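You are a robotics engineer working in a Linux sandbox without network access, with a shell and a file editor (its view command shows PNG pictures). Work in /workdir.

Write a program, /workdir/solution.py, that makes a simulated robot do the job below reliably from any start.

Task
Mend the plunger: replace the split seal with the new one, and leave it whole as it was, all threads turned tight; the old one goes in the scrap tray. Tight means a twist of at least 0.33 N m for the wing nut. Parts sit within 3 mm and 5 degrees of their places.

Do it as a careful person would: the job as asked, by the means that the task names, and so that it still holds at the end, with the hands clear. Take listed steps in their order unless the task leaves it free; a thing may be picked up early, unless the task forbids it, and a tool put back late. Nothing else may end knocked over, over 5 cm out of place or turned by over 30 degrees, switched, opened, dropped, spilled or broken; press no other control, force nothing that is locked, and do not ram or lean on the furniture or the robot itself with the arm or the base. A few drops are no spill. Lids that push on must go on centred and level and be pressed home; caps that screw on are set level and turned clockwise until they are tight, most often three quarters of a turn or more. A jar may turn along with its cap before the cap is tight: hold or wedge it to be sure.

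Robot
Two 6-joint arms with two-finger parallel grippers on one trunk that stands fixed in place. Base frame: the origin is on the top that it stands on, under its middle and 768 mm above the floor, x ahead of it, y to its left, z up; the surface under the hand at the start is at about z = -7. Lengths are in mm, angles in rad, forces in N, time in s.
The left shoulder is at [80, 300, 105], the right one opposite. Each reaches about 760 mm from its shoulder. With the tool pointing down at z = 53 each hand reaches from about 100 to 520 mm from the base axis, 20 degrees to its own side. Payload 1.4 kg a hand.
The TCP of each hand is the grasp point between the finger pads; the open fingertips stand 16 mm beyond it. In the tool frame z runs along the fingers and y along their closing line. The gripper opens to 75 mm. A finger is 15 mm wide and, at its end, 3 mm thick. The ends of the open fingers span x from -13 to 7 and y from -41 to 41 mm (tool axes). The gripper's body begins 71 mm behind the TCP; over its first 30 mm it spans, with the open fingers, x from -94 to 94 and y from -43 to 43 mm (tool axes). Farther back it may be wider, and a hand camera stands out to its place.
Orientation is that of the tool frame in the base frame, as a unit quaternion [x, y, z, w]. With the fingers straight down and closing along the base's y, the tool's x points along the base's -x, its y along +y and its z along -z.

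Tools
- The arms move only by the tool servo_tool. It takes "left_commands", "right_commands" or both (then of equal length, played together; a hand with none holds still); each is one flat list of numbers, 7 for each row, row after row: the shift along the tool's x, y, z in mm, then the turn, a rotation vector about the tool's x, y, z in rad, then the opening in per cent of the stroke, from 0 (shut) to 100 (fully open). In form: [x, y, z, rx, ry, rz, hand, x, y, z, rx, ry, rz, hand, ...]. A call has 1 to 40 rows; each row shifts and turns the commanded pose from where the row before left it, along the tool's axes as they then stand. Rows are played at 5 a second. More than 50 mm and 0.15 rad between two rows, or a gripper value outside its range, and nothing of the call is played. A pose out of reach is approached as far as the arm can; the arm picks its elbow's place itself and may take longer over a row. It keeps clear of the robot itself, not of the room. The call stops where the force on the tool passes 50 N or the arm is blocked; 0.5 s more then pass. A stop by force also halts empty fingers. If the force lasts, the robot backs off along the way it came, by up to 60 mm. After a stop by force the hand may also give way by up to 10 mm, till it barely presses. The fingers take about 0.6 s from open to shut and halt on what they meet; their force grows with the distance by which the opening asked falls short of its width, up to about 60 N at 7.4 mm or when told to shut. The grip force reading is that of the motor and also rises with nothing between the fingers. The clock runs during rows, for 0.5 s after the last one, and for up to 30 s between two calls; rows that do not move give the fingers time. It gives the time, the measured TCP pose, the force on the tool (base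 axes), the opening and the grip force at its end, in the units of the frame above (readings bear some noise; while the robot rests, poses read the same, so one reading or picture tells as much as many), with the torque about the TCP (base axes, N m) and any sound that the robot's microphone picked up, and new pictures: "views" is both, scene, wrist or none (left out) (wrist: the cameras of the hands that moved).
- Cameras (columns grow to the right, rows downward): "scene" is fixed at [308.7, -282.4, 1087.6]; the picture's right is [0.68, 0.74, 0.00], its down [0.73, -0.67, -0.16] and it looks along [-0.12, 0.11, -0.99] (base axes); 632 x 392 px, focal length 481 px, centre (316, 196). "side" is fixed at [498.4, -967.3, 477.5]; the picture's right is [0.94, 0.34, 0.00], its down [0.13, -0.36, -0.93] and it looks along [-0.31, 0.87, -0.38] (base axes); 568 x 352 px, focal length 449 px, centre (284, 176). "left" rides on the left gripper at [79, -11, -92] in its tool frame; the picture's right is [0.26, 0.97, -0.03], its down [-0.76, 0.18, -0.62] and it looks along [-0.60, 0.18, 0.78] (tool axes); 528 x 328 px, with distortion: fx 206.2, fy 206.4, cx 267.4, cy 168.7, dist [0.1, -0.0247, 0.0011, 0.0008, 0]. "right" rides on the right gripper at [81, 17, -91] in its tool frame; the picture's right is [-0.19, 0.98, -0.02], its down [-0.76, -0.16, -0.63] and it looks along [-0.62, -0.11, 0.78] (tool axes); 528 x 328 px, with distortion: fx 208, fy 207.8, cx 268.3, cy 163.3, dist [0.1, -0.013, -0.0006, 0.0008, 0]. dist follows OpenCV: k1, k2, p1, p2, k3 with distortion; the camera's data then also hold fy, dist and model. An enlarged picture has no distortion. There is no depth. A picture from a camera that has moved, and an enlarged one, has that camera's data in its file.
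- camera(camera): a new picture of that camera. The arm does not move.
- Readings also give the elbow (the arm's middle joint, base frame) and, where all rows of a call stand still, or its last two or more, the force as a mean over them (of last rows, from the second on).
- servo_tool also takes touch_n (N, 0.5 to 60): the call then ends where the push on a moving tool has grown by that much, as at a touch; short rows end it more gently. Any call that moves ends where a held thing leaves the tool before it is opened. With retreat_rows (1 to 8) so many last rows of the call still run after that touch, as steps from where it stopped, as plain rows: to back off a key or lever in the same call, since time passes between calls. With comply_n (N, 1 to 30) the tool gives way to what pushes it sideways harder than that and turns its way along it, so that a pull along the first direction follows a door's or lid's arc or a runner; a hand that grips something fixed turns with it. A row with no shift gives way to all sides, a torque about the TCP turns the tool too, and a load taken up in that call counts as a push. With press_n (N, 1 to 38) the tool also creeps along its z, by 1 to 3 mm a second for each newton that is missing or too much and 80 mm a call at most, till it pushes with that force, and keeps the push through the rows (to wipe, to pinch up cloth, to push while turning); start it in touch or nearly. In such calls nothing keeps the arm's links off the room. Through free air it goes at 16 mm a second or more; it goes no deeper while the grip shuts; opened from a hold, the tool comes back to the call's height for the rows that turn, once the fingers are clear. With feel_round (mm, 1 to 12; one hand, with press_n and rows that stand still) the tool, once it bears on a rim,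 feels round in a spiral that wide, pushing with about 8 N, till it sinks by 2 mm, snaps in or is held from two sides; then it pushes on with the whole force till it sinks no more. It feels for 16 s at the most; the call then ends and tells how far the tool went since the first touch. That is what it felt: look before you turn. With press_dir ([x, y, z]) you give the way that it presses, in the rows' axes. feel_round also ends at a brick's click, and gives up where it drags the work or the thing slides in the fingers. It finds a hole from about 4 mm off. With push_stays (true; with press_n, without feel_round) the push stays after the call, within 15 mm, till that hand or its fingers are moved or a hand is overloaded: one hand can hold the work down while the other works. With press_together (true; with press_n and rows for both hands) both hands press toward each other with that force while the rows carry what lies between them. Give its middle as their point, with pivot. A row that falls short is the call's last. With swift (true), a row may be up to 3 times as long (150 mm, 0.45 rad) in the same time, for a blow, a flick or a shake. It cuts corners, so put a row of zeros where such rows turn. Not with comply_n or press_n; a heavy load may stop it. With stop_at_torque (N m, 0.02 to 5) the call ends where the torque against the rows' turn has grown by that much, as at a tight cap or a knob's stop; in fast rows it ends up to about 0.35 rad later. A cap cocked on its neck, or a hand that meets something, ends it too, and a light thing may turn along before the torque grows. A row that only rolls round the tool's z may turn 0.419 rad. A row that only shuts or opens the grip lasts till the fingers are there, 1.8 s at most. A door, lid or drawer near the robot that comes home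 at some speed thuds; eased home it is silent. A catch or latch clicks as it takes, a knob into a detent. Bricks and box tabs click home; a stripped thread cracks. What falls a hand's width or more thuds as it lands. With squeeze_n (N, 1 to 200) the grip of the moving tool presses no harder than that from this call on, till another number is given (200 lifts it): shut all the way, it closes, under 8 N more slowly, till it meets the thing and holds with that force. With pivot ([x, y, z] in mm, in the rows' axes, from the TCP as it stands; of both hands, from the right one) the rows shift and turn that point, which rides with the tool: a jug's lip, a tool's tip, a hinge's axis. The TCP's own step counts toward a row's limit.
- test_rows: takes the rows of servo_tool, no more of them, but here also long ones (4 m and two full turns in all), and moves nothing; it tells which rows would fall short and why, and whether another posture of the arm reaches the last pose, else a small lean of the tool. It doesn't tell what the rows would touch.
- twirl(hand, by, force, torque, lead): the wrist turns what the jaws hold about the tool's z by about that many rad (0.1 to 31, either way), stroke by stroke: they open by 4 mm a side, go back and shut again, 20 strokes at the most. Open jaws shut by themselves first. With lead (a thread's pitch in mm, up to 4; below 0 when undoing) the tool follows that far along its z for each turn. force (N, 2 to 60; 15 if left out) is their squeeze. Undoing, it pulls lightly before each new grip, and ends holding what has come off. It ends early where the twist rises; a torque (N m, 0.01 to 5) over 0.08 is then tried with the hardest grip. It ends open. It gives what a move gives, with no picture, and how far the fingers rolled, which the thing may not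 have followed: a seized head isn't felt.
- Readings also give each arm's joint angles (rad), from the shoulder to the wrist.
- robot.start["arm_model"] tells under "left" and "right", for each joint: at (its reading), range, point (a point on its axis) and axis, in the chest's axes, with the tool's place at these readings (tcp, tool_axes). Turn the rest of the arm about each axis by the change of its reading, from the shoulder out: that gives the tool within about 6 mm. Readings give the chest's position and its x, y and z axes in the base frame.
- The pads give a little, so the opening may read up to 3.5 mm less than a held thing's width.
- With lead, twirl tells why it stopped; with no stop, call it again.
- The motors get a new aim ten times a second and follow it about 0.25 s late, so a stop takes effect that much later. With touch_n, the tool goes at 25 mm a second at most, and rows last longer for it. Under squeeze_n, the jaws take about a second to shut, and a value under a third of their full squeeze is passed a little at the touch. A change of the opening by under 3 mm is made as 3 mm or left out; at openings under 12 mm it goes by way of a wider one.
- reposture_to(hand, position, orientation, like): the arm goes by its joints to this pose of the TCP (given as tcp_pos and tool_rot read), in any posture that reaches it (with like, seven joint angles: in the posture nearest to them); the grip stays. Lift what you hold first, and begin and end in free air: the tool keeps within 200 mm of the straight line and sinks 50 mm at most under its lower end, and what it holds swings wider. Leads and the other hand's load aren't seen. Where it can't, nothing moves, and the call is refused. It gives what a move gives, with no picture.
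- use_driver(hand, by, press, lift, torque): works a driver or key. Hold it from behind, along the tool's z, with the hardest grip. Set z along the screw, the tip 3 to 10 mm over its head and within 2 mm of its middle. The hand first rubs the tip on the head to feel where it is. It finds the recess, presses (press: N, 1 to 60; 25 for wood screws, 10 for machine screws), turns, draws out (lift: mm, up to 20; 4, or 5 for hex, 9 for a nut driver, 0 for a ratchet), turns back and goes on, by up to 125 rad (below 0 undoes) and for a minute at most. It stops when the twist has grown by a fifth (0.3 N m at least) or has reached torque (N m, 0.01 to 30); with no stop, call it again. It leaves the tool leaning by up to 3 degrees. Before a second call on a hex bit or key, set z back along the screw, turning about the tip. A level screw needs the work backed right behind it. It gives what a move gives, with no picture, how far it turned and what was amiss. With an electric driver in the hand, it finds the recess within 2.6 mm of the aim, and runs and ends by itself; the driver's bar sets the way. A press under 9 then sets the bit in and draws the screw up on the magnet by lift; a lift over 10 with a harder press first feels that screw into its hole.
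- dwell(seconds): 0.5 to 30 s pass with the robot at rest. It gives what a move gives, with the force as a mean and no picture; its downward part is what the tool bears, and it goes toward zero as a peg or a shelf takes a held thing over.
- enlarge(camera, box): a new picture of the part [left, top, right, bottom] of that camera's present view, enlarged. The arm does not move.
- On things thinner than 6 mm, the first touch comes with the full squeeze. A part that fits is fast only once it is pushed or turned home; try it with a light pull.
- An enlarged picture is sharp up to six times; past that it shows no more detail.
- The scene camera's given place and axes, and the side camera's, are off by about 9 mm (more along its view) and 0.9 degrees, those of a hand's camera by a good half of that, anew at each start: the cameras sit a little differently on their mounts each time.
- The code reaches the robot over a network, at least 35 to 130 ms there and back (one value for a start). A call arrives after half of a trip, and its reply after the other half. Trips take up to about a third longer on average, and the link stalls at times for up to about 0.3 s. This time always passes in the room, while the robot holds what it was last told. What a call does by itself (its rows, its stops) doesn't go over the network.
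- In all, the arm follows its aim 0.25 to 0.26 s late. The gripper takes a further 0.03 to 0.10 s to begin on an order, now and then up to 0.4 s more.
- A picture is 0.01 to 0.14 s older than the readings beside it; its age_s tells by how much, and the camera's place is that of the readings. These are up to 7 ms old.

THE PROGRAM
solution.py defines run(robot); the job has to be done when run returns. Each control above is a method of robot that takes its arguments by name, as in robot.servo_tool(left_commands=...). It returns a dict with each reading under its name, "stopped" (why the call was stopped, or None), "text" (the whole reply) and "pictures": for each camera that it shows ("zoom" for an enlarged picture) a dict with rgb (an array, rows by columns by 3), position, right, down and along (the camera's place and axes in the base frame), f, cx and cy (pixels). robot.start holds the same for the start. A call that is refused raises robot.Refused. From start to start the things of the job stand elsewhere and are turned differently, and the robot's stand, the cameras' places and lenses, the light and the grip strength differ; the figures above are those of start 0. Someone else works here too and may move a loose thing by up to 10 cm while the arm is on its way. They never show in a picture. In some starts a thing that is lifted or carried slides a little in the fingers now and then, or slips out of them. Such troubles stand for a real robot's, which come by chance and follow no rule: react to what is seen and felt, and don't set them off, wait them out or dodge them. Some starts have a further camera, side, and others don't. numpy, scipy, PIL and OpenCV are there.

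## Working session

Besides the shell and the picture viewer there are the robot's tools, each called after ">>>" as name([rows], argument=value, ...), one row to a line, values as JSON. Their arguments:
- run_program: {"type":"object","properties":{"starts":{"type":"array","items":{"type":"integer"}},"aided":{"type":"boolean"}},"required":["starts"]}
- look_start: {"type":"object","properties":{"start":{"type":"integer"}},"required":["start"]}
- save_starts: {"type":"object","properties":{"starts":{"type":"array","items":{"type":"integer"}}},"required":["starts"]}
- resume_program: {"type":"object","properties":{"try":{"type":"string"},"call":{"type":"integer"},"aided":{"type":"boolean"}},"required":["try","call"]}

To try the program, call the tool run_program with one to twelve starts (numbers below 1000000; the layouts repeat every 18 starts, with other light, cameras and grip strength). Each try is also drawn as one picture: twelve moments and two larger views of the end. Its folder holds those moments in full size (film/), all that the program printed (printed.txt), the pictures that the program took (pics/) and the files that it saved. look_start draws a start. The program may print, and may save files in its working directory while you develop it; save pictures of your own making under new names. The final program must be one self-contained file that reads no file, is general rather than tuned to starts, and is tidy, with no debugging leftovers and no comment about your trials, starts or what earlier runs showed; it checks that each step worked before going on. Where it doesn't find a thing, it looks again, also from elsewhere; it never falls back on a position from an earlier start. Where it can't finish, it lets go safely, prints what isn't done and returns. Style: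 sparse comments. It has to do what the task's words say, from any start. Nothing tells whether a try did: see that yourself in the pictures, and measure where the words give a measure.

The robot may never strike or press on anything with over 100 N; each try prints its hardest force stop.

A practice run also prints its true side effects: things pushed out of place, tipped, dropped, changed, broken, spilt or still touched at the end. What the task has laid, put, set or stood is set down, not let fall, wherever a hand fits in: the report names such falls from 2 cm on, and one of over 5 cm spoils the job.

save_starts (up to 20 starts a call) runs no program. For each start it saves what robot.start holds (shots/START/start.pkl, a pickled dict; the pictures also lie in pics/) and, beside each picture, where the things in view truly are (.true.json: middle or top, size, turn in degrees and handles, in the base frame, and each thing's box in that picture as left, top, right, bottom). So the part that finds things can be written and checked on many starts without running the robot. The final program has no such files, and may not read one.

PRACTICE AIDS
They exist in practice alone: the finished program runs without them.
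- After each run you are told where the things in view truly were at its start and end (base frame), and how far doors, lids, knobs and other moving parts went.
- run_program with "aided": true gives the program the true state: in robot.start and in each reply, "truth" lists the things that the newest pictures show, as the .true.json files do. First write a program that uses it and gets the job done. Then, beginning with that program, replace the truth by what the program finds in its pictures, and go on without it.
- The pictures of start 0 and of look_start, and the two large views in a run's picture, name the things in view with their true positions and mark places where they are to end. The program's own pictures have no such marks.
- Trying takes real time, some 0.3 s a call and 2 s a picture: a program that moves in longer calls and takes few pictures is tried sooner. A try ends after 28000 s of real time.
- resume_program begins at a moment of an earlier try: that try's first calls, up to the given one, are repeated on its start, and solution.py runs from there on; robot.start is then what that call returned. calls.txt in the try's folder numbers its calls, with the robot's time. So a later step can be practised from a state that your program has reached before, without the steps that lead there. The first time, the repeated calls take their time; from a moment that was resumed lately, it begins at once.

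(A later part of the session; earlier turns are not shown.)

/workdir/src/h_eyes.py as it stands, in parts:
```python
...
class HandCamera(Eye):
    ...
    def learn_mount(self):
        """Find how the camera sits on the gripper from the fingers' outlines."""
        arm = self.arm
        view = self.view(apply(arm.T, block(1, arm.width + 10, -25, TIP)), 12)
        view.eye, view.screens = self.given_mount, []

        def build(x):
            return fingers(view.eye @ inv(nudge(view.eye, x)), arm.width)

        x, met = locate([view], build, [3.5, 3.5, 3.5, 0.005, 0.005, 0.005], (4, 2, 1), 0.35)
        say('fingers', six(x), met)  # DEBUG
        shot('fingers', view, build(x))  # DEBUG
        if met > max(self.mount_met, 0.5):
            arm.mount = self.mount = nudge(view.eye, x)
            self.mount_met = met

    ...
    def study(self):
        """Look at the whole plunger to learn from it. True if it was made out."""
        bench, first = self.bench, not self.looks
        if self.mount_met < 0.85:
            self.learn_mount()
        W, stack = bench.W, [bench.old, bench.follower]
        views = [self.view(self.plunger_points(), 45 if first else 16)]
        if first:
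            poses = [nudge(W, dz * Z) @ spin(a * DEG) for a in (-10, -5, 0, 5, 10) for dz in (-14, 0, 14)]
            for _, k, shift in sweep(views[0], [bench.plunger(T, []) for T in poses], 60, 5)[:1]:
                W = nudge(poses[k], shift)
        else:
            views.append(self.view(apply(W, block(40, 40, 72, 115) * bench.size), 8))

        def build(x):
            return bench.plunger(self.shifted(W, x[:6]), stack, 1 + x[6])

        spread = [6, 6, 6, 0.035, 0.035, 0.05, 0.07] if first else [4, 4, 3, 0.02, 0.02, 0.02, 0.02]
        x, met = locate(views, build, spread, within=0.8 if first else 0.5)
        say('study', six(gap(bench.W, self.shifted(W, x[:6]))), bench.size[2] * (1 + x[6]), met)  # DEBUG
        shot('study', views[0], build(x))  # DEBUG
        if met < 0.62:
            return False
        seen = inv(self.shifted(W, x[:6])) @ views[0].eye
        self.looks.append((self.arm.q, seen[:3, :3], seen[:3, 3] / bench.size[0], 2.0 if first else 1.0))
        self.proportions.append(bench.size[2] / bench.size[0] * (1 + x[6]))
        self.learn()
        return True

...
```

```bash
cd /workdir && sed -n 1,330p src/i_job.py
```

```text
# ---------------------------------------------------------------- the job

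ROLLS = np.arange(-105, 106, 15) * DEG
HALF_STROKE = 90 * DEG
SQUEEZE = 40.0
TIGHT = 0.6
TIPPED = 28 * DEG


class Job:
    def __init__(self, robot):
        self.robot, self.bench = robot, Bench(robot)
        self.planner, self.scene = Planner(self.bench), Scene(robot, self.bench)
        self.arm = self.camera = None
        self.wish = self.grip_width = 0.0

    # ------------------------------------------------------------ finding things

    def survey(self):
        """Find the plunger, the tray and the new seal from above, moving the arms out of the view as needed."""
        bench, scene = self.bench, self.scene
        for attempt in range(7):
            if bench.tray is None:
                scene.find_tray()
            if bench.W is None:
                scene.find_plunger()
            if bench.W is not None and bench.new.place == LOST:
                scene.find_new_seal()
            if attempt and bench.tray is not None and bench.new.place != LOST:
                break
            middle = scene.middle if bench.W is None else bench.W[:3, 3]
            unseen = scene.whole.ground(bench.level)[::4, ::4][(scene.whole.hidden if attempt < 4 else scene.latest)[::4, ::4]]
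            unseen = unseen[np.linalg.norm(unseen - middle, axis=1) < 260 + 40 * attempt]
            arms = sorted(bench.arms, key=lambda arm: arm.radius(middle))[::-1 if attempt % 3 == 2 else 1]
            if len(unseen) and any(self.planner.stand_aside(arm, unseen, scene.eye, 20) for arm in arms[:attempt + 1]):
                scene.refresh()
        if bench.W is None or bench.tray is None:
            raise Trouble("the plunger or the scrap tray is nowhere to be seen")

    def calibrate(self):
        bench, planner = self.bench, self.planner
        self.arm = arm = bench.arm = min(bench.arms, key=lambda arm: arm.radius(bench.W[:3, 3]))
        self.camera, arm.opening = HandCamera(self.robot, bench), STROKE
        self.make_room(bench.W[:3, 3])
        inward = unit((arm.foot - bench.W[:3, 3]) * [1, 1, 0])
        for wish in (0, 75, -75, 0, 40, -40, 90, -90):
            before, known = bench.W, len(self.camera.looks)
            back = 0 if known else np.clip(arm.radius(bench.W[:3, 3]) - 170, 0, 40)
            tips = bench.W[:3, 3] + back * inward + (121 * bench.size[2] + 7 if known else HIGH) * Z
            options = [(arm.upright(tips, roll), 15 * abs(roll / DEG - wish)) for roll in ROLLS]
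            planner.travel(arm, planner.choose(arm, options, skip=["plunger"]), ["plunger"] if known else [])
            if self.camera.study():
                self.scene.align(bench.W @ inv(before))
            if len(self.camera.looks) == 4:
                return
        raise Trouble("the hand camera cannot make the plunger out")

    def make_room(self, place):
        for arm in self.bench.arms:
            if arm is not self.arm:
                self.planner.stand_aside(arm, place[None], pose(place + 1000 * Z), 150)

    def uncover(self, places):
        for arm in sorted(self.bench.arms, key=lambda arm: arm is self.arm):
            self.planner.stand_aside(arm, places, self.scene.eye, 30)

    def seek(self, part):
        """Look for a lost part on the post, from above, and with the hand's camera from round about."""
        arm, bench = self.arm, self.bench
        if part.place != LOST:
            return
        if not len(part.trail):
            part.lose(*bench.W[:3, 3] + rings((120, 0)))
        trail, arm.opening = part.trail + bench.level * Z, STROKE
        if np.linalg.norm(trail - bench.W[:3, 3], axis=1).min() < 45:
            part.put(POST, pose(STUD_TOP * bench.size * Z))
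            self.over_post(self.wish)
            if self.camera.inspect(part)[1]:
                return
            part.place = LOST
        unseen = np.vstack(trail[:, None] + rings((30, 0), (80, 0), (150, 0), (230, 0), count=7))
        for _ in range(3):
            if len(unseen):
                self.uncover(unseen)
                view = self.scene.bench_view()
                if self.scene.search(view, part, 330):
                    return
                unseen = unseen[view.sample(view.hidden, unseen[None])[0] > 0]
        for k, aside in enumerate(rings((90, 0), count=6) @ rot(self.wish * Z)):
            place = trail[k * len(trail) // 6] + aside
            options = [(arm.upright(place + height * Z, roll), height) for roll in ROLLS[::2] for height in (110, HIGH)]
            with contextlib.suppress(Trouble):
                self.planner.travel(arm, self.planner.choose(arm, options, worst=1500))
                if self.camera.search(self.camera.bench_view(), part, 260):
                    return
        raise Trouble(f"the {part.name} is nowhere to be seen")

    # ------------------------------------------------------------ taking things

    def grasp(self, part, T, roll):
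        """The tool's pose for a part that stands at T."""
        return self.arm.upright(T[:3, 3] + part.grip * self.bench.size * Z, roll)

    def wing_roll(self, near):
        """The roll nearest to this one that puts the pads beside the nut's wings."""
        T = self.bench.pose(self.bench.nut)
        return near + wrap(heading(T) - self.arm.chain.bearing(T[:3, 3]) - near, np.pi)

    def spans(self, part):
        return -6 < self.arm.width - part.width * self.bench.size[0] < 2.5

    def close_on(self, part, squeeze=SQUEEZE, anyhow=False):
        self.arm.trail.clear()
        self.arm.jaws(0, squeeze_n=squeeze)
        self.grip_width = self.arm.width
        if not (self.arm.width > 5 if anyhow else self.spans(part)):
            raise Trouble(f"the fingers missed the {part.name}")

    def let_go(self, part):
        self.arm.jaws(min(max(part.width, 44) * self.bench.size[0] + 14, STROKE))

    def rise(self, by, step=6.0):
        return self.arm.move(nudge(self.arm.goal, by * Z), step)

    def lag(self):
        return (self.arm.T - self.arm.goal)[2, 3]

    def still_holds(self, part):
        if self.arm.width < self.grip_width - 2.5:
            raise Trouble(f"the {part.name} has slipped")

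    def confirm(self, part):
        self.still_holds(part)
        if not self.camera.check_grip(part):
            raise Trouble(f"the {part.name} is not in the fingers as it should be")

    def sits_right(self, part):
        """Whether the held part is upright in the hand, and taken where it should be."""
        limit = {self.bench.nut: 7, self.bench.old: 32}.get(part, 13) * DEG
        return self.spans(part) and slope(pose(R=DOWN) @ part.T) < limit

    def over_post(self, wish):
        """Bring the empty hand to just above the plunger."""
        arm, bench = self.arm, self.bench
        tips = bench.W[:3, 3] + (bench.crown() + 8) * Z
        near = norm((apply(arm.T, TIP * Z) - tips)[:2]) < 12
        if near:
            self.rise(max(tips[2] - apply(arm.goal, TIP * Z)[2], 0))
        arm.opening = STROKE
        options = [(arm.upright(tips, roll), 3 * abs(roll - wish) / DEG) for roll in ROLLS]
        self.planner.travel(arm, self.planner.choose(arm, options, (-45, 0, 15), ["plunger"]), ["plunger"] * near)

    def visit(self, part, wish):
        """Look at a part on the post from just above. Returns the plunger's pose as seen from there."""
        self.over_post(wish)
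        return self.look_at(part)

    def look_at(self, part):
        W, there = self.camera.inspect(part)
        if not there:
            part.lose(W[:3, 3])
            raise Trouble(f"the {part.name} is not on the plunger")
        return W

    def take(self, part):
        """Get a part into the hand, from wherever it is."""
        self.seek(part)
        if part.place == LYING:
            self.pick_up(part)
        elif part.place == POST and part is self.bench.nut:
            self.unscrew()
        elif part.place == POST:
            self.grip_on_post(part, self.visit(part, self.wish))
            if part is self.bench.follower:
                self.rise(22, 0.3)  # slowly, as it sits tight in the seal
            self.lift_off(part)

    def take_upright(self, part):
        for _ in range(5):
            self.take(part)
            if self.sits_right(part):
                return
            self.park(part)
        raise Trouble(f"the {part.name} cannot be stood up")

    def grip_on_post(self, part, W):
        arm = self.arm
        arm.jaws(min(part.width * self.bench.size[0] + (16 if part.shape is SEAL else 9) + 30 * slope(part.T), STROKE))
        arm.settle(self.grasp(part, W @ part.T, arm.roll(arm.goal)))
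        self.close_on(part)
        part.put(HELD, inv(arm.T) @ W @ part.T)

    def lift_off(self, part):
        bench = self.bench
        clear = bench.level + STUD_TOP * bench.size[2] + 4
        for _ in range(3):
            self.still_holds(part)
            self.rise(min(clear + 8 - bench.floor(part, bench.pose(part)), 45 + self.lag()), 3)
            self.confirm(part)
            if bench.floor(part, bench.pose(part)) > clear:
                return
        self.rise(self.lag())
        part.put(POST, inv(bench.W) @ bench.pose(part))
        raise Trouble(f"the {part.name} does not come off")

    def grasps(self, part):
        """Tool poses that take a lying part, with costs. A hand that leans along a tipped part can stand it up."""
        arm, bench, T = self.arm, self.bench, part.T
        tipped = slope(T) > TIPPED
        turns = np.arange(0, 360, 12) * DEG + np.arctan2(-T[2, 0], T[2, 1])
        if part is bench.nut:
            turns = np.array([0, 180] if tipped and abs(T[2, 0]) < 0.6 else [90, 270]) * DEG
        point = apply(T, (part.widest * bench.size if tipped else part.grip * bench.size + TIP - PAD) * Z)
        floor, options = bench.floor(part, T), []
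        for line in (T[:3, :3] @ rot(turn * Z) @ X for turn in turns):
            down = unit(line * line[2] - Z)
            for lean in np.arange(-48, 49, 4 if tipped else 12) * DEG:
                tool = pose(point, rot(lean * line) @ np.c_[np.cross(line, down), line, down]) @ pose(-PAD)
                tool = nudge(tool, max(floor + 1 - lowest(tool, arm.opening)[0], 0) * Z)
                if abs(line[2]) < (0.8 if part is bench.nut else 0.15) and lowest(arm.eased(tool), arm.opening)[1] > floor + 7:
                    options.append((tool, (15 * slope(pose(R=DOWN) @ inv(tool) @ T) + abs(arm.roll(tool) - self.wish)) / DEG))
        return options

    def lookout(self, part, T):
        """The tool pose T, raised till the fingertips are clear of a lying part."""
        return self.arm.eased(nudge(T, (self.bench.hull(part, part.T)[:, 2].max() + 20 - apply(T, TIP * Z)[2]) * Z))

    def pick_up(self, part):
        arm, bench = self.arm, self.bench
        self.make_room(part.T[:3, 3])
        for look in range(5):
            tipped = slope(part.T) > TIPPED
            arm.opening = min((np.ptp(part.hull[:, 0]) if tipped else part.width + 4) * bench.size[0] + 14, STROKE)
            options = [(T, cost + 3 * bool(look) * norm(gap(arm.T, T)[3:]) / DEG) for T, cost in self.grasps(part)]
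            T = self.planner.choose(arm, options, (0, 30), [part.name])
            lookout = self.lookout(part, T)
            way = gap(arm.T, lookout)
            if look and norm(way[:3]) < 15 and norm(way[3:]) < 20 * DEG:
                break
            self.planner.travel(arm, lookout)
            self.camera.sight(part)
        else:
            raise Trouble(f"the {part.name} does not lie still")
        arm.move(nudge(lookout, -12 * Z))
        arm.settle(T)
        self.close_on(part, anyhow=tipped)
        part.put(HELD, inv(arm.T) @ part.T)
        self.rise(25)
        self.confirm(part)

    # ------------------------------------------------------------ putting things down

    def holding_poses(self, part, place, lean=np.pi):
        """Tool poses that hold a part at a place, as upright as that much lean makes it, with a cost for the roll."""
        hanging = self.arm.upright(place) @ part.T
        turn = swing(hanging[:3, 2], Z)
        R = rot(unit(turn) * min(norm(turn), lean)) @ hanging[:3, :3]
        return [(self.bench.resting(part, place, rot(Z * roll) @ R) @ inv(part.T), abs(roll - self.wish) / DEG)
                for roll in ROLLS]

    def best_lean(self, part):
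        """The most that the hand can lean over the bench without leaving the held part in the balance."""
        tilt = slope(pose(R=DOWN) @ part.T)
        balance = np.arctan2(part.hull[0, 0] * self.bench.size[0], part.height / 2 * self.bench.size[2])
        for lean in np.arange(60, -1, -3) * DEG:
            T, _ = self.holding_poses(part, self.arm.foot + 300 * X, lean)[0]
            if lowest(T, self.arm.width + 12)[1] > 7 and not balance - 3 * DEG < tilt - lean < 85 * DEG:
                break
        return lean

    def lower(self, part, T):
        """Go down to about T, till what is held bears on something."""
        arm = self.arm
        self.still_holds(part)
        stop = arm.move(nudge(T, 7 * Z), 6)
        if not stop:
            arm.settle(nudge(T, 7 * Z), 2)
        for depth in (3, 7, 11, 15, 20, 26):
            before = arm.T[2, 3]
            stop = stop or arm.move(nudge(T, -depth * Z), 2.5)
            self.still_holds(part)
            if stop:
                raise Trouble(f"the hand was stopped ({stop})")
            if before - arm.T[2, 3] < 1 and self.lag() > 4:
                self.rise(self.lag() + 1)
                return
        raise Trouble("nothing is there to set it on")

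    def release(self, part, T):
        """Set the held part down at about T and look at it. Returns the view."""
        arm, bench = self.arm, self.bench
        self.lower(part, arm.eased(T))
        T = bench.pose(part)
        place = np.r_[bench.middle(part, T)[:2], bench.floor(part, T)]
        part.put(LYING, T)
        arm.jaws(min(arm.width + 12, STROKE))
        arm.move(self.lookout(part, arm.goal), 6)
        if slope(T) < 75 * DEG:
            part.T = bench.resting(part, place, levelled(T))
        return self.camera.sight(part)

    def park(self, part):
        """Set the held part down on a bare piece of the bench."""
        arm, bench, planner = self.arm, self.bench, self.planner
        places = np.array([arm.foot + [r * np.cos(a), r * np.sin(a), bench.level]
                           for r in range(190, 421, 20) for a in np.arange(-100, 101, 4) * DEG])
        room = np.min([self.scene.room(places)] + [solid.distance(places + 8 * Z) for solid in bench.solids()], axis=0)
        costs = (0.3 * np.maximum(95 - room, 0) ** 2 + 0.5 * np.linalg.norm(places - bench.W[:3, 3], axis=1)
                 + np.abs(np.linalg.norm(places - arm.foot, axis=1) - 270))
        lean = self.best_lean(part)
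        options = [(T, cost + costs[k]) for k in np.argsort(costs)[:36:3] if room[k] > 35
                   for T, cost in self.holding_poses(part, places[k], lean)[1::3]]
        T = planner.choose(arm, options, (0, 30))
        say('park lean', lean / DEG, 'room', room[np.argsort(costs)[:36:3]])  # DEBUG
        planner.travel(arm, nudge(T, 25 * Z))
        self.release(part, T)

    def over_tray(self, part, height, skip):
        arm, bench = self.arm, self.bench
        long_side = bench.tray[:3, np.argmax(bench.tray_size)]
        options = [(T, cost + 150 * (1 - abs(T[:3, 1] @ long_side)) + 5 * len(skip) * norm(gap(arm.T, arm.eased(T))[3:]) / DEG)
                   for T, cost in self.holding_poses(part, bench.tray[:3, 3] + 3 * Z, 8 * DEG)]
        T = self.planner.choose(arm, options, (0, 55), ["tray"])
        self.planner.travel(arm, nudge(T, height * Z), skip)
        return T

    def scrap(self, part):
        bench = self.bench
```

```bash
cd /workdir && sed -n 330,620p src/i_job.py; cat exp/x3.py
```

```text
        bench = self.bench
        for _ in range(4):
            place = bench.tray[:3, 3]
            self.make_room(place)
            self.over_tray(part, 70, [])
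            if not self.camera.sight_tray():
                self.uncover(place + rings((40, 0), (110, 0), (170, 0)))
                self.scene.refresh()
                self.scene.find_tray()
            elif norm(bench.tray[:3, 3] - place) < 25:
                break
        else:
            raise Trouble("the scrap tray is not where it was")
        view = self.release(part, self.over_tray(part, 48, ["tray"]))
        around = np.r_[bench.middle(part, part.T)[:2], bench.floor(part, part.T)] + rings((35, 0), count=36) * bench.size
        around = around[in_sight(around, view.eye, [bench.body(part, part.T), *view.screens])]
        say('in tray', len(around), np.percentile(view.sample(view.tones[..., 1], around[None]), [10, 50]))  # DEBUG
        if slope(part.T) > 15 * DEG or np.median(view.sample(view.tones[..., 1], around[None])) < 0.17:
            raise Trouble(f"the {part.name} does not lie in the tray")

    # ------------------------------------------------------------ the post and its thread

    def centre_over_stud(self, part, wish):
        """Hold a part level just above the stud. Returns the plunger's pose as seen from there."""
        arm, bench = self.arm, self.bench
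        top = (STUD_TOP * bench.size + (3 if part is bench.nut else 7)) * Z
        options = [(T, (2 * abs(wrap(arm.roll(T) - wish)) + 40 * norm(gap(T, arm.eased(T))[3:])) / DEG)
                   for T, _ in self.holding_poses(part, apply(bench.W, top))]
        T = self.planner.choose(arm, options, (part.seat * bench.size[2] - top[2], 5), ["plunger"])
        self.planner.travel(arm, nudge(T, 7 * Z))
        for _ in range(4):
            self.still_holds(part)
            W, there = self.camera.inspect(part)
            if not (there and self.sits_right(part)):
                raise Trouble(f"the {part.name} is not in the fingers as it should be")
            now = bench.pose(part)
            wanted = pose(apply(W, top), levelled(now)[:3, :3])
            miss = gap(now, wanted)
            arm.settle(wanted @ inv(part.T), 0.5)
            if norm(miss[:2]) < 2.5 and norm(miss[3:]) < 4 * DEG:
                self.still_holds(part)
                return W
        raise Trouble(f"the {part.name} cannot be centred")

    def wipe_seal_off(self, push):
        """Draw the follower up the stud while pushing it sideways, so that the seal under it is peeled off."""
        arm, bench, follower = self.arm, self.bench, self.bench.follower
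        cone = apply(self.centre_over_stud(follower, self.wish), 85 * bench.size * Z)
        self.rise(cone[2] - bench.pose(follower)[2, 3], 3)
        self.still_holds(follower)
        centred, side = nudge(arm.goal, self.lag() * Z), push * unit(arm.goal[:3, 1] * [1, 1, 0])
        bench.old.put(POST, pose(85 * bench.size * Z))
        arm.move(nudge(about(cone, 8 * DEG * unit(np.cross(side, Z))) @ centred, side), 3)
        self.rise(18 * bench.size[2], 0.5)
        arm.move(nudge(centred, 18 * bench.size * Z), 3)
        self.lift_off(follower)

    def push_home(self, part, W):
        """Push the held part down the post till it stops on its seat."""
        arm, bench = self.arm, self.bench
        seat = (W @ bench.seat(part))[2, 3]
        stop = self.rise(seat - bench.pose(part)[2, 3] - 3, 3)
        while not stop and self.lag() < 42:
            self.still_holds(part)
            before = arm.T[2, 3]
            stop = self.rise(-6, 3)
            above = bench.pose(part)[2, 3] - seat
            if above < -2 or (above < 1 and before - arm.T[2, 3] < 0.8):
                break
        say('pushed', bench.pose(part)[2, 3] - seat, self.lag(), arm.force)  # DEBUG
        part.put(POST, nudge(bench.seat(part), max(bench.pose(part)[2, 3] - seat, 0) * Z))
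        self.rise(max(self.lag() - (10 if part is bench.new else 3), 0))
        self.let_go(part)

    def twist(self, roll, lift=0.0, rate=0.13, **options):
        """Roll the hand about the stud. With the nut in its grip it follows the thread, pulling by lift."""
        arm, bench, nut = self.arm, self.bench, self.bench.nut
        first, before = arm.roll(arm.goal), arm.roll(arm.T)
        lead = PITCH * bench.size[2] / (2 * np.pi) * (arm.opening == 0)
        axis = bench.W @ pose(nut.T[2, 3] * Z)
        rolls = np.linspace(first, roll, int(abs(roll - first) / rate) + 2)[1:]
        stop = arm.follow([arm.eased(self.grasp(nut, nudge(axis, (lift + lead * (r - before)) * Z), r)) for r in rolls],
                          **options)
        if lead:
            turned = arm.roll(arm.T) - before
            nut.T = nudge(nut.T, [0, 0, lead * turned, 0, 0, turned])
            self.still_holds(nut)
        return stop

    def grip_nut(self, start, squeeze):
        """With the open hand about the nut, go back to near a stroke's start and take the nut by its hub."""
        arm, bench, nut = self.arm, self.bench, self.bench.nut
        near = start - np.sign(start) * 70 * DEG
        self.twist(self.wing_roll(near))
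        W = self.look_at(nut)
        if abs(self.wing_roll(near) - arm.roll(arm.goal)) > 20 * DEG:
            self.twist(self.wing_roll(near))
            W = bench.W
        arm.settle(self.grasp(nut, W @ pose(nut.T[2, 3] * Z), self.wing_roll(near)), 1)
        self.close_on(nut, squeeze)

    def comes_off(self, pull):
        """Pull lightly on the gripped nut. True, with the nut raised, if no thread holds it."""
        arm, nut = self.arm, self.bench.nut
        before, goal = arm.T[2, 3], nudge(arm.goal, self.lag() * Z)
        arm.move(nudge(goal, pull * Z), 5)
        say('pull', pull, arm.T[2, 3] - before)  # DEBUG
        if arm.T[2, 3] - before > 2 + pull / 12:
            nut.T = nudge(nut.T, (arm.T[2, 3] - before) * Z)
            return True
        arm.move(goal)
        return False

    def unscrew(self):
        arm, bench, nut = self.arm, self.bench, self.bench.nut
        self.visit(nut, self.wish)
        first = nut.T[2, 3]
        for stroke in range(28):
            self.grip_nut(-HALF_STROKE, 60 if stroke < 2 else SQUEEZE)
            idle = max((stroke - 2) * PITCH * bench.size[2] / 2 - (nut.T[2, 3] - first), 0)
            self.twist(HALF_STROKE, 1.5)
            if (nut.T[2, 3] > (STUD_TOP - 8) * bench.size[2] or idle > 1) and self.comes_off(min(8 + 6 * idle, 25)):
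                nut.put(HELD, inv(arm.T) @ bench.pose(nut))
                self.lift_off(nut)
                return
            self.let_go(nut)
        raise Trouble("the wing nut does not come off")

    def start_thread(self):
        arm, bench, nut = self.arm, self.bench, self.bench.nut
        W = self.centre_over_stud(nut, 105 * DEG - abs(self.wish) / 2)
        self.rise(-11, 2)
        self.still_holds(nut)
        depth = apply(W, STUD_TOP * bench.size * Z)[2] - bench.pose(nut)[2, 3]
        say('nut entered', depth, self.lag())  # DEBUG
        if depth < 0.8:
            raise Trouble("the wing nut does not go onto the stud")
        goal, foot = nudge(arm.goal, (self.lag() - 4) * Z), bench.pose(nut)[:3, 3]
        turns = np.linspace(0, -HALF_STROKE - arm.roll(goal), 30)[1:]
        arm.follow([arm.eased(about(foot, a * Z) @ goal) for a in turns], stop_at_torque=0.3)
        nut.put(POST, inv(W) @ bench.pose(nut))
        self.rise(self.lag() - 1)
        self.let_go(nut)

    def run_down(self):
        """Screw the nut down stroke by stroke. True once it is tight."""
        arm, bench, nut = self.arm, self.bench, self.bench.nut
        running, heights = [0.0], []
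        while len(heights) < 7 or heights[-1] < heights[-7] - 1.2:
            self.grip_nut(HALF_STROKE, 60)
            heights.append(gap(bench.seat(nut), nut.T)[2])
            stop = self.twist(-HALF_STROKE, -1.5, 0.13 if heights[-1] > 1.6 else 0.04, stop_at_torque=0.3)
            tight = stop and self.tighten(np.median(running))
            if not stop:
                running.append(arm.torque[2])
            self.let_go(nut)
            if tight:
                return True
        return False

    def tighten(self, running):
        """Turn on in small steps. True once the nut bears the tightening torque beyond the running one."""
        arm, torques = self.arm, [0.0]
        while arm.roll(arm.goal) > -HALF_STROKE - 22 * DEG and np.mean(torques[-2:]) < TIGHT:
            self.twist(arm.roll(arm.goal) - (1.2 if torques[-1] > 0.25 else 2.5) * DEG, -1)
            torques.append(arm.torque[2] - running)
        self.twist(arm.roll(arm.T) - 0.5 * DEG)
        return np.mean(torques[-2:]) >= TIGHT

    # ------------------------------------------------------------ the steps

    def set_aside(self, part):
        self.take(part)
        pushes = [-40, 34, -27, 20]
        while part is self.bench.follower and self.camera.seal_clings():
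            if not pushes:
                raise Trouble("the split seal does not come off the follower")
            self.wipe_seal_off(pushes.pop())
        self.park(part)

    def discard(self, part):
        self.take_upright(part)
        self.scrap(part)

    def fit_on(self, part):
        for _ in range(4):
            self.seek(part)
            if part.place == POST:
                W = self.visit(part, self.arm.roll(self.arm.goal))
                short = gap(self.bench.seat(part), part.T)[2]
                if short < (3 if part.shape is SEAL else 1.6) and slope(part.T) < 5 * DEG:
                    return
                if short < 9 and slope(part.T) < 7 * DEG:
                    self.grip_on_post(part, W)
                    self.push_home(part, W)
                    continue
            self.take_upright(part)
            self.push_home(part, self.centre_over_stud(part, self.wish))
        raise Trouble(f"the {part.name} is not on its seat")

    def screw_on(self, nut):
        bench = self.bench
        self.seek(nut)
        if nut.place == POST:
            self.visit(nut, self.wish)
        if nut.place != POST or nut.T[2, 3] > (STUD_TOP - 1.2) * bench.size[2] or slope(nut.T) > 7 * DEG:
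            self.take_upright(nut)
            self.start_thread()
        tight = self.run_down()
        self.visit(nut, self.wish)
        if gap(bench.seat(nut), nut.T)[2] > 2:
            self.unscrew()
            raise Trouble("the wing nut does not go down to its seat")
        if not tight:
            raise Trouble("the wing nut does not get tight")

    def withdraw(self):
        bench = self.bench
        self.planner.stand_aside(self.arm, bench.W[None, :3, 3], nudge(bench.W, 1000 * Z), 90)

    def recover(self):
        """After a step has gone wrong: find out what is still in the hand, and get the hand clear."""
        arm, bench = self.arm, self.bench
        if len(bench.at(HELD)) > 1:
            bench.old.put(POST, bench.seat(bench.old))
        arm.move(arm.T, 5)
        width = np.inf
        while bench.at(HELD) and arm.width < width - 0.3:
            width = arm.width
            arm.jaws(0)
        tips = apply(arm.T, TIP * Z)
        at_post = norm((tips - bench.W[:3, 3])[:2]) < 45
        top = bench.level + (STUD_TOP * bench.size[2] if at_post else 30)
        for part in bench.at(HELD):
            if arm.width < 1.5 or (arm.width < self.grip_width - 2.5 and tips[2] < top + 2):
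                part.lose(*arm.trail)
        self.grip_width = arm.width
        if not bench.at(HELD) and not arm.opening and arm.width > 1.5:
            arm.jaws(min(arm.width + 14, STROKE))
        self.rise(max(top + 32 - tips[2], 0), 4)
        for part in bench.at(HELD):
            if not self.camera.check_grip(part):
                self.park(part)

    def attempt(self, step, *parts):
        """Do a step, trying again with the hand turned otherwise. Returns the last trouble if no try works."""
        last = None
        for wish in (0, 0, 45, -45, 20, 90, -90, -20):
            self.wish = wish * DEG
            try:
                if last and self.arm:
                    self.recover()
                step(*parts)
                return None
            except (Trouble, self.robot.Refused, ValueError, IndexError, cv2.error) as trouble:
                if not isinstance(trouble, Trouble): import traceback; say("ERROR", traceback.format_exc())  # DEBUG
                say('TROUBLE', trouble)  # DEBUG
                last = trouble
        return last

    def give_up(self):
        """Set down what is in the hand, and withdraw."""
        self.recover()
        for part in self.bench.at(HELD):
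            self.park(part)
        self.withdraw()


def run(robot):
    robot = Spy(robot)  # DEBUG
    job = Job(robot)
    bench = job.bench
    steps = [("find the plunger and the scrap tray", job.survey),
             ("measure the plunger", job.calibrate),
             ("find the new seal", job.seek, bench.new),
             ("take the wing nut off", job.set_aside, bench.nut),
             ("take the follower off", job.set_aside, bench.follower),
             ("put the split seal in the scrap tray", job.discard, bench.old),
             ("fit the new seal", job.fit_on, bench.new),
             ("put the follower back", job.fit_on, bench.follower),
             ("screw the wing nut tight", job.screw_on, bench.nut),
             ("withdraw the hand", job.withdraw)]
    for k, (name, *step) in enumerate(steps):
        say('STEP', name)  # DEBUG
        trouble = job.attempt(*step)
        if trouble:
            if job.arm:
                job.attempt(job.give_up)
            print(f"Gave up, because {trouble}. Not done: {', '.join(left[0] for left in steps[k:])}.")
            return
    print("The plunger is mended.")

# fault injection for practice: the fingers open at random while something is carried
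_J=[]; _drops={}
_init=Job.__init__
def _i(self,robot):
    _init(self,robot); _J.extend([self,np.random.default_rng(int(abs(robot.start['pictures']['scene']['position'][0])*100)+SALT)])
Job.__init__=_i
SALT=0
_send=Arm.send
def send(self,aims,**o):
    job,dice=_J; held=job.bench.at(HELD)
    if self is job.arm and held and self.width>8 and not self.opening and _drops.get(held[0].name,0)<2 and dice.random()<0.012+0.012*min(len(aims),25):
        k=dice.integers(len(aims)); _drops[held[0].name]=_drops.get(held[0].name,0)+1
        if k: _send(self,aims[:k],**o)
        say('DROP',held[0].name,self.T[:3,3]-job.bench.W[:3,3])
        self.opening=min(self.width+10,75); _send(self,[self.aim]*3); self.opening=0
        aims=[self.aim]*3+list(aims[k:])
    return _send(self,aims,**o)
Arm.send=send
```

```bash
cd /workdir && sed -i 's/if met > max(self.mount_met, 0.5):/if met > max(self.mount_met, 0.45):/; s/if self.mount_met < 0.85:/if self.mount_met < 0.75:/' src/h_eyes.py && grep -h "^fingers" runs/023_start*/log.txt | awk '{print $NF}' | sort -n | tr '\n' ' ' | cut -c1-600; echo; grep -h "^choose" runs/023_start*/log.txt runs/024_start*/log.txt | awk '{print $(NF-1)}' | sort -n | tail -12 | tr '\n' ' '; sh tools/mk.sh exp/x3.py
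```

```text
0.803921568627451 0.8092105263157895 0.8116883116883117 0.8235294117647058 0.8378378378378378 0.8431372549019608 0.8562091503267973 0.8562091503267973 0.8627450980392157 0.8675496688741722 0.8733333333333333 0.881578947368421 0.8961038961038961 0.9072847682119205 0.9155844155844156 0.9155844155844156 0.9171974522292994 0.9463087248322147 

24462 25282 25382 25521 27495 180646 186208 187280 188766 191858 198148 207520 
```

```bash
cd /workdir && for f in runs/023_start*/log.txt runs/024_start*/log.txt; do awk -v f=$f '/^STEP/{s=$0} /^choose/{ if ($(NF-1)>4000) print f, s, $0}' $f; done | cut -c1-160 | head -40
```

```text
runs/023_start47/log.txt STEP fit the new seal choose [313.    17.2   10.28] -94 5045 132
runs/024_start23/log.txt STEP fit the new seal choose [461.98  -6.48  34.64] 5 191858 25
runs/024_start23/log.txt STEP fit the new seal choose [549.28  67.28  33.42] -10 207520 25
runs/024_start23/log.txt STEP fit the new seal choose [602.03 -64.96  38.35] -6 180646 25
runs/024_start23/log.txt STEP fit the new seal choose [603.44 -64.2   38.34] -7 186208 25
runs/024_start23/log.txt STEP fit the new seal choose [603.99 -63.    34.41] -7 198148 25
runs/024_start23/log.txt STEP fit the new seal choose [603.74 -63.26  38.04] -7 187280 25
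runs/024_start25/log.txt STEP screw the wing nut tight choose [ 205.26 -212.14   25.02] -36 15426 33
runs/024_start25/log.txt STEP screw the wing nut tight choose [ 205.27 -212.3    25.02] -35 27495 34
runs/024_start25/log.txt STEP screw the wing nut tight choose [ 206.   -212.36   25.05] 144 25382 34
runs/024_start25/log.txt STEP screw the wing nut tight choose [ 205.27 -212.15   25.16] 145 25521 33
runs/024_start25/log.txt STEP screw the wing nut tight choose [ 205.99 -212.36   25.06] 144 25282 34
runs/024_start25/log.txt STEP screw the wing nut tight choose [ 205.94 -212.36   25.31] 145 24462 34
runs/024_start25/log.txt STEP screw the wing nut tight choose [ 530.88 -323.45   19.28] -40 188766 28
```

>>> run_program(starts=[18,23,25,31,33,22,24,27,32,34,83,101], aided=true)

```text
start 18: the program ran to its end; ended at 873 s after 512 calls; force stops 0; side effects: pump cup old was dropped, not set down; picture: runs/025_start18/film.png
truly, at the start (base frame, mm): new seal middle [366.0, -375.0, 2.0], turned -122.0 degrees; brass follower middle [306.0, -184.0, 83.0], turned -48.0 degrees; wing nut middle [306.0, -184.0, 109.0], turned 113.0 degrees; split seal middle [306.0, -184.0, 75.0], turned -48.0 degrees; pump scrap top [123.0, -121.0, -3.0], turned -102.0 degrees; soap box middle [339.0, 490.0, 20.0], turned -7.0 degrees; leaflet middle [497.0, -87.0, 115.0], turned -48.0 degrees; mosquito coil box middle [266.0, 573.0, 58.0], turned -1.0 degrees; scrap tray middle [123.0, -121.0, 5.0], turned -102.0 degrees
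truly, at the end (base frame, mm): new seal middle [306.0, -184.0, 75.0], turned -76.0 degrees; brass follower middle [306.0, -184.0, 83.0], turned -52.0 degrees; wing nut middle [306.0, -184.0, 107.0], turned 25.0 degrees; split seal middle [124.0, -120.0, 6.0], turned -17.0 degrees; pump scrap top [123.0, -121.0, -3.0], turned -102.0 degrees; soap box middle [339.0, 490.0, 20.0], turned -7.0 degrees; scrap tray middle [123.0, -121.0, 5.0], turned -102.0 degrees; mosquito coil box middle [266.0, 573.0, 58.0], turned -1.0 degrees; leaflet middle [497.0, -87.0, 115.0], turned -48.0 degrees
The plunger is mended.

start 23: the program ran to its end; ended at 992 s after 614 calls; force stops 0; side effects: none; picture: runs/025_start23/film.png
truly, at the start (base frame, mm): new seal middle [408.0, -297.0, 1.0], turned 65.0 degrees; brass follower middle [337.0, -205.0, 83.0], turned -46.0 degrees; wing nut middle [337.0, -205.0, 107.0], turned 31.0 degrees; split seal middle [337.0, -205.0, 74.0], turned -46.0 degrees; pump scrap top [185.0, -127.0, -3.0], turned -13.0 degrees; soap box middle [415.0, 374.0, 26.0], turned 3.0 degrees; mosquito coil box middle [303.0, 506.0, 59.0], turned -83.0 degrees; leaflet middle [550.0, -96.0, 132.0], turned -34.0 degrees; scrap tray middle [185.0, -127.0, 7.0], turned -13.0 degrees
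truly, at the end (base frame, mm): new seal middle [337.0, -206.0, 74.0], turned 87.0 degrees; brass follower middle [337.0, -205.0, 83.0], turned -21.0 degrees; wing nut middle [337.0, -205.0, 107.0], turned 169.0 degrees; split seal middle [178.0, -127.0, 6.0], turned -10.0 degrees; pump scrap top [179.0, -123.0, -3.0], turned -13.0 degrees; soap box middle [415.0, 374.0, 26.0], turned 3.0 degrees; scrap tray middle [179.0, -123.0, 7.0], turned -13.0 degrees; mosquito coil box middle [303.0, 506.0, 59.0], turned -83.0 degrees; leaflet middle [554.0, -93.0, 132.0], turned -35.0 degrees
The plunger is mended.

start 25: the program ran to its end; ended at 818 s after 516 calls; force stops 0; side effects: none; picture: runs/025_start25/film.png
truly, at the start (base frame, mm): new seal middle [200.0, -369.0, 0.0], turned 62.0 degrees; brass follower middle [201.0, -237.0, 68.0], turned -95.0 degrees; wing nut middle [201.0, -237.0, 90.0], turned 130.0 degrees; split seal middle [201.0, -237.0, 61.0], turned -95.0 degrees; pump scrap top [143.0, -47.0, -4.0], turned -74.0 degrees; leaflet middle [515.0, -340.0, 108.0], turned -110.0 degrees; mosquito coil box middle [706.0, 285.0, 48.0], turned -96.0 degrees; soap box middle [636.0, 110.0, 18.0], turned -67.0 degrees; scrap tray middle [143.0, -47.0, 4.0], turned -74.0 degrees; pump barrel middle [570.0, -699.0, 120.0], turned -93.0 degrees
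truly, at the end (base frame, mm): new seal middle [201.0, -238.0, 61.0], turned 112.0 degrees; brass follower middle [201.0, -237.0, 68.0], turned -106.0 degrees; wing nut middle [201.0, -237.0, 88.0], turned 21.0 degrees; split seal middle [146.0, -46.0, 4.0], turned -17.0 degrees; pump scrap top [147.0, -51.0, -4.0], turned -74.0 degrees; mosquito coil box middle [706.0, 285.0, 48.0], turned -96.0 degrees; soap box middle [636.0, 110.0, 18.0], turned -67.0 degrees; leaflet middle [515.0, -340.0, 108.0], turned -110.0 degrees; scrap tray middle [147.0, -51.0, 4.0], turned -74.0 degrees
The plunger is mended.

start 31: the program ran to its end; ended at 978 s after 567 calls; force stops 0; side effects: none; picture: runs/025_start31/film.png
truly, at the start (base frame, mm): new seal middle [212.0, 9.0, 7.0], turned -5.0 degrees; brass follower middle [235.0, 165.0, 78.0], turned -131.0 degrees; wing nut middle [235.0, 165.0, 101.0], turned 7.0 degrees; split seal middle [235.0, 165.0, 71.0], turned -131.0 degrees; pump scrap top [329.0, 282.0, 3.0], turned -106.0 degrees; scrap tray middle [329.0, 282.0, 11.0], turned -106.0 degrees; leaflet middle [419.0, 50.0, 120.0], turned -129.0 degrees; pump barrel middle [206.0, -398.0, 125.0], turned 134.0 degrees; soap box middle [778.0, 162.0, 42.0], turned -19.0 degrees
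truly, at the end (base frame, mm): new seal middle [236.0, 166.0, 71.0], turned 125.0 degrees; brass follower middle [236.0, 166.0, 78.0], turned -136.0 degrees; wing nut middle [235.0, 165.0, 99.0], turned -151.0 degrees; split seal middle [296.0, 404.0, 11.0], turned 74.0 degrees; pump scrap top [263.0, 429.0, 3.0], turned 171.0 degrees; pump barrel middle [206.0, -398.0, 125.0], turned 134.0 degrees; leaflet middle [419.0, 50.0, 120.0], turned -129.0 degrees; scrap tray middle [263.0, 429.0, 11.0], turned 171.0 degrees
The plunger is mended.

start 33: the program ran to its end; ended at 896 s after 491 calls; force stops 0; side effects: none; picture: runs/025_start33/film.png
truly, at the start (base frame, mm): new seal middle [282.0, 64.0, 0.0], turned -24.0 degrees; brass follower middle [347.0, 213.0, 81.0], turned -135.0 degrees; wing nut middle [347.0, 213.0, 106.0], turned -57.0 degrees; split seal middle [347.0, 213.0, 72.0], turned -135.0 degrees; pump scrap top [456.0, 494.0, -5.0], turned -158.0 degrees; pump barrel middle [244.0, -425.0, 120.0], turned 144.0 degrees; scrap tray middle [456.0, 494.0, 5.0], turned -158.0 degrees; leaflet middle [625.0, 84.0, 125.0], turned -125.0 degrees
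truly, at the end (base frame, mm): new seal middle [347.0, 214.0, 72.0], turned -22.0 degrees; brass follower middle [347.0, 214.0, 81.0], turned -132.0 degrees; wing nut middle [347.0, 213.0, 105.0], turned -134.0 degrees; split seal middle [455.0, 495.0, 4.0], turned 32.0 degrees; pump scrap top [456.0, 494.0, -5.0], turned -158.0 degrees; pump barrel middle [244.0, -425.0, 120.0], turned 144.0 degrees; leaflet middle [625.0, 84.0, 125.0], turned -125.0 degrees
The plunger is mended.

start 22: the program ran to its end; ended at 1689 s after 980 calls; force stops 0; side effects: none; picture: runs/025_start22/film.png
truly, at the start (base frame, mm): new seal middle [307.0, -172.0, 2.0], turned -49.0 degrees; brass follower middle [207.0, -196.0, 77.0], turned -88.0 degrees; wing nut middle [207.0, -196.0, 99.0], turned -88.0 degrees; split seal middle [207.0, -196.0, 69.0], turned -88.0 degrees; pump scrap top [242.0, -22.0, -3.0], turned -61.0 degrees; leaflet middle [474.0, -218.0, 119.0], turned -89.0 degrees; mosquito coil box middle [565.0, 345.0, 46.0], turned -131.0 degrees; soap box middle [597.0, 208.0, 19.0], turned -129.0 degrees; scrap tray middle [242.0, -22.0, 5.0], turned -61.0 degrees; pump barrel middle [569.0, -591.0, 113.0], turned -98.0 degrees
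truly, at the end (base frame, mm): new seal middle [207.0, -196.0, 69.0], turned -80.0 degrees; brass follower middle [207.0, -197.0, 77.0], turned -95.0 degrees; wing nut middle [207.0, -196.0, 99.0], turned 75.0 degrees; split seal middle [242.0, -24.0, 5.0], turned -45.0 degrees; pump scrap top [242.0, -22.0, -3.0], turned -61.0 degrees; mosquito coil box middle [565.0, 345.0, 46.0], turned -131.0 degrees; soap box middle [597.0, 208.0, 19.0], turned -129.0 degrees; leaflet middle [474.0, -218.0, 119.0], turned -89.0 degrees; scrap tray middle [242.0, -22.0, 5.0], turned -61.0 degrees; pump barrel middle [569.0, -591.0, 113.0], turned -98.0 degrees
The plunger is mended.

start 24: the program ran to its end; ended at 296 s after 164 calls; force stops 0; side effects: none; picture: runs/025_start24/film.png
truly, at the start (base frame, mm): new seal middle [341.0, -170.0, 2.0], turned 161.0 degrees; brass follower middle [239.0, -45.0, 76.0], turned -90.0 degrees; wing nut middle [239.0, -45.0, 100.0], turned -68.0 degrees; split seal middle [239.0, -45.0, 69.0], turned -90.0 degrees; pump scrap top [320.0, 218.0, -2.0], turned -112.0 degrees; scrap tray middle [320.0, 218.0, 6.0], turned -112.0 degrees; leaflet middle [584.0, -58.0, 117.0], turned -111.0 degrees; pump barrel middle [625.0, -525.0, 121.0], turned -97.0 degrees; soap box middle [729.0, 265.0, 11.0], turned -148.0 degrees; mosquito coil box middle [719.0, 430.0, 58.0], turned 0.0 degrees
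truly, at the end (base frame, mm): new seal middle [345.0, -169.0, 2.0], turned 159.0 degrees; brass follower middle [239.0, -45.0, 76.0], turned -90.0 degrees; wing nut middle [301.0, -114.0, 3.0], turned -90.0 degrees; split seal middle [239.0, -45.0, 69.0], turned -90.0 degrees; pump scrap top [320.0, 218.0, -2.0], turned -112.0 degrees; scrap tray middle [320.0, 218.0, 6.0], turned -112.0 degrees; leaflet middle [584.0, -58.0, 117.0], turned -111.0 degrees; soap box middle [729.0, 265.0, 11.0], turned -148.0 degrees; mosquito coil box middle [719.0, 430.0, 58.0], turned 0.0 degrees
Gave up, because the place is out of the arm's reach. Not done: take the wing nut off, take the follower off, put the split seal in the scrap tray, fit the new seal, put the follower back, screw the wing nut tight, withdraw the hand.

start 27: the program ran to its end; ended at 1129 s after 649 calls; force stops 0; side effects: none; picture: runs/025_start27/film.png
truly, at the start (base frame, mm): new seal middle [113.0, -106.0, 8.0], turned 170.0 degrees; brass follower middle [256.0, -82.0, 82.0], turned -89.0 degrees; wing nut middle [256.0, -82.0, 104.0], turned 1.0 degrees; split seal middle [256.0, -82.0, 74.0], turned -89.0 degrees; pump scrap top [312.0, 199.0, 3.0], turned -89.0 degrees; scrap tray middle [312.0, 199.0, 12.0], turned -89.0 degrees; leaflet middle [519.0, 37.0, 138.0], turned -95.0 degrees; soap box middle [692.0, 252.0, 28.0], turned -138.0 degrees; mosquito coil box middle [719.0, 347.0, 65.0], turned -47.0 degrees; pump barrel middle [653.0, -501.0, 122.0], turned -138.0 degrees
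truly, at the end (base frame, mm): new seal middle [256.0, -82.0, 74.0], turned 153.0 degrees; brass follower middle [256.0, -82.0, 82.0], turned -101.0 degrees; wing nut middle [256.0, -82.0, 104.0], turned -1.0 degrees; split seal middle [312.0, 201.0, 12.0], turned 167.0 degrees; pump scrap top [312.0, 200.0, 3.0], turned -89.0 degrees; scrap tray middle [312.0, 200.0, 12.0], turned -89.0 degrees; leaflet middle [519.0, 37.0, 138.0], turned -95.0 degrees; mosquito coil box middle [719.0, 347.0, 65.0], turned -47.0 degrees
The plunger is mended.

start 32: the program ran to its end; ended at 944 s after 551 calls; force stops 0; side effects: none; picture: runs/025_start32/film.png
truly, at the start (base frame, mm): new seal middle [215.0, -244.0, 3.0], turned -107.0 degrees; brass follower middle [220.0, -67.0, 70.0], turned -96.0 degrees; wing nut middle [220.0, -67.0, 90.0], turned -96.0 degrees; split seal middle [220.0, -67.0, 63.0], turned -96.0 degrees; pump scrap top [158.0, 85.0, -1.0], turned -118.0 degrees; soap box middle [618.0, 258.0, 22.0], turned -52.0 degrees; leaflet middle [534.0, -60.0, 116.0], turned -80.0 degrees; pump barrel middle [464.0, -580.0, 118.0], turned -123.0 degrees; mosquito coil box middle [664.0, 386.0, 13.0], turned -78.0 degrees; scrap tray middle [158.0, 85.0, 6.0], turned -118.0 degrees
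truly, at the end (base frame, mm): new seal middle [221.0, -67.0, 63.0], turned -2.0 degrees; brass follower middle [221.0, -67.0, 70.0], turned -95.0 degrees; wing nut middle [220.0, -67.0, 90.0], turned -5.0 degrees; split seal middle [161.0, 85.0, 6.0], turned -151.0 degrees; pump scrap top [158.0, 85.0, -1.0], turned -118.0 degrees; soap box middle [618.0, 258.0, 22.0], turned -52.0 degrees; mosquito coil box middle [664.0, 386.0, 13.0], turned -78.0 degrees; scrap tray middle [158.0, 85.0, 6.0], turned -118.0 degrees; leaflet middle [534.0, -60.0, 116.0], turned -80.0 degrees; pump barrel middle [464.0, -580.0, 118.0], turned -123.0 degrees
The plunger is mended.

start 34: the program ran to its end; ended at 921 s after 535 calls; force stops 0; side effects: none; picture: runs/025_start34/film.png
truly, at the start (base frame, mm): new seal middle [205.0, -226.0, 6.0], turned 170.0 degrees; brass follower middle [265.0, -31.0, 82.0], turned -87.0 degrees; wing nut middle [265.0, -31.0, 105.0], turned 68.0 degrees; split seal middle [265.0, -31.0, 74.0], turned -87.0 degrees; pump scrap top [306.0, 236.0, 2.0], turned -89.0 degrees; scrap tray middle [306.0, 236.0, 11.0], turned -89.0 degrees; soap box middle [714.0, 347.0, 28.0], turned -41.0 degrees; leaflet middle [591.0, 18.0, 132.0], turned -88.0 degrees; pump barrel middle [690.0, -442.0, 140.0], turned 175.0 degrees; mosquito coil box middle [719.0, 523.0, 62.0], turned -46.0 degrees
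truly, at the end (base frame, mm): new seal middle [264.0, -31.0, 74.0], turned 142.0 degrees; brass follower middle [265.0, -31.0, 82.0], turned -108.0 degrees; wing nut middle [265.0, -31.0, 104.0], turned -174.0 degrees; split seal middle [314.0, 242.0, 10.0], turned -132.0 degrees; pump scrap top [307.0, 236.0, 2.0], turned -88.0 degrees; scrap tray middle [307.0, 236.0, 11.0], turned -88.0 degrees
The plunger is mended.

start 83: the program ran to its end; ended at 617 s after 396 calls; force stops 0; side effects: none; picture: runs/025_start83/film.png
truly, at the start (base frame, mm): new seal middle [312.0, 11.0, 5.0], turned 52.0 degrees; brass follower middle [363.0, 106.0, 73.0], turned -180.0 degrees; wing nut middle [363.0, 106.0, 94.0], turned 88.0 degrees; split seal middle [363.0, 106.0, 66.0], turned -180.0 degrees; pump scrap top [597.0, 210.0, 2.0], turned 162.0 degrees; scrap tray middle [597.0, 210.0, 10.0], turned 162.0 degrees; leaflet middle [327.0, -178.0, 112.0], turned 129.0 degrees
truly, at the end (base frame, mm): new seal middle [363.0, 106.0, 66.0], turned 163.0 degrees; brass follower middle [363.0, 107.0, 73.0], turned 174.0 degrees; wing nut middle [361.0, 236.0, 6.0], turned -103.0 degrees; split seal middle [598.0, 211.0, 9.0], turned 102.0 degrees; pump scrap top [597.0, 210.0, 2.0], turned 162.0 degrees; leaflet middle [327.0, -178.0, 112.0], turned 129.0 degrees; scrap tray middle [597.0, 210.0, 10.0], turned 162.0 degrees
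Gave up, because the place is out of the arm's reach. Not done: screw the wing nut tight, withdraw the hand.

start 101: the program ran to its end; ended at 908 s after 591 calls; force stops 0; side effects: pump cup was dropped, not set down; picture: runs/025_start101/film.png
truly, at the start (base frame, mm): new seal middle [300.0, -3.0, 5.0], turned 62.0 degrees; brass follower middle [363.0, 106.0, 73.0], turned -180.0 degrees; wing nut middle [363.0, 106.0, 94.0], turned 88.0 degrees; split seal middle [363.0, 106.0, 66.0], turned -180.0 degrees; pump scrap top [597.0, 210.0, 2.0], turned 162.0 degrees; leaflet middle [436.0, -210.0, 112.0], turned 145.0 degrees; scrap tray middle [597.0, 210.0, 10.0], turned 162.0 degrees; pump barrel middle [-134.0, -190.0, 123.0], turned 169.0 degrees
truly, at the end (base frame, mm): new seal middle [388.0, 199.0, 5.0], turned 61.0 degrees; brass follower middle [363.0, 106.0, 70.0], turned 73.0 degrees; wing nut middle [363.0, 106.0, 93.0], turned -109.0 degrees; split seal middle [598.0, 214.0, 9.0], turned 82.0 degrees; pump scrap top [598.0, 211.0, 2.0], turned 163.0 degrees; leaflet middle [436.0, -210.0, 112.0], turned 145.0 degrees; pump barrel middle [-134.0, -190.0, 123.0], turned 169.0 degrees
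The plunger is mended.
```

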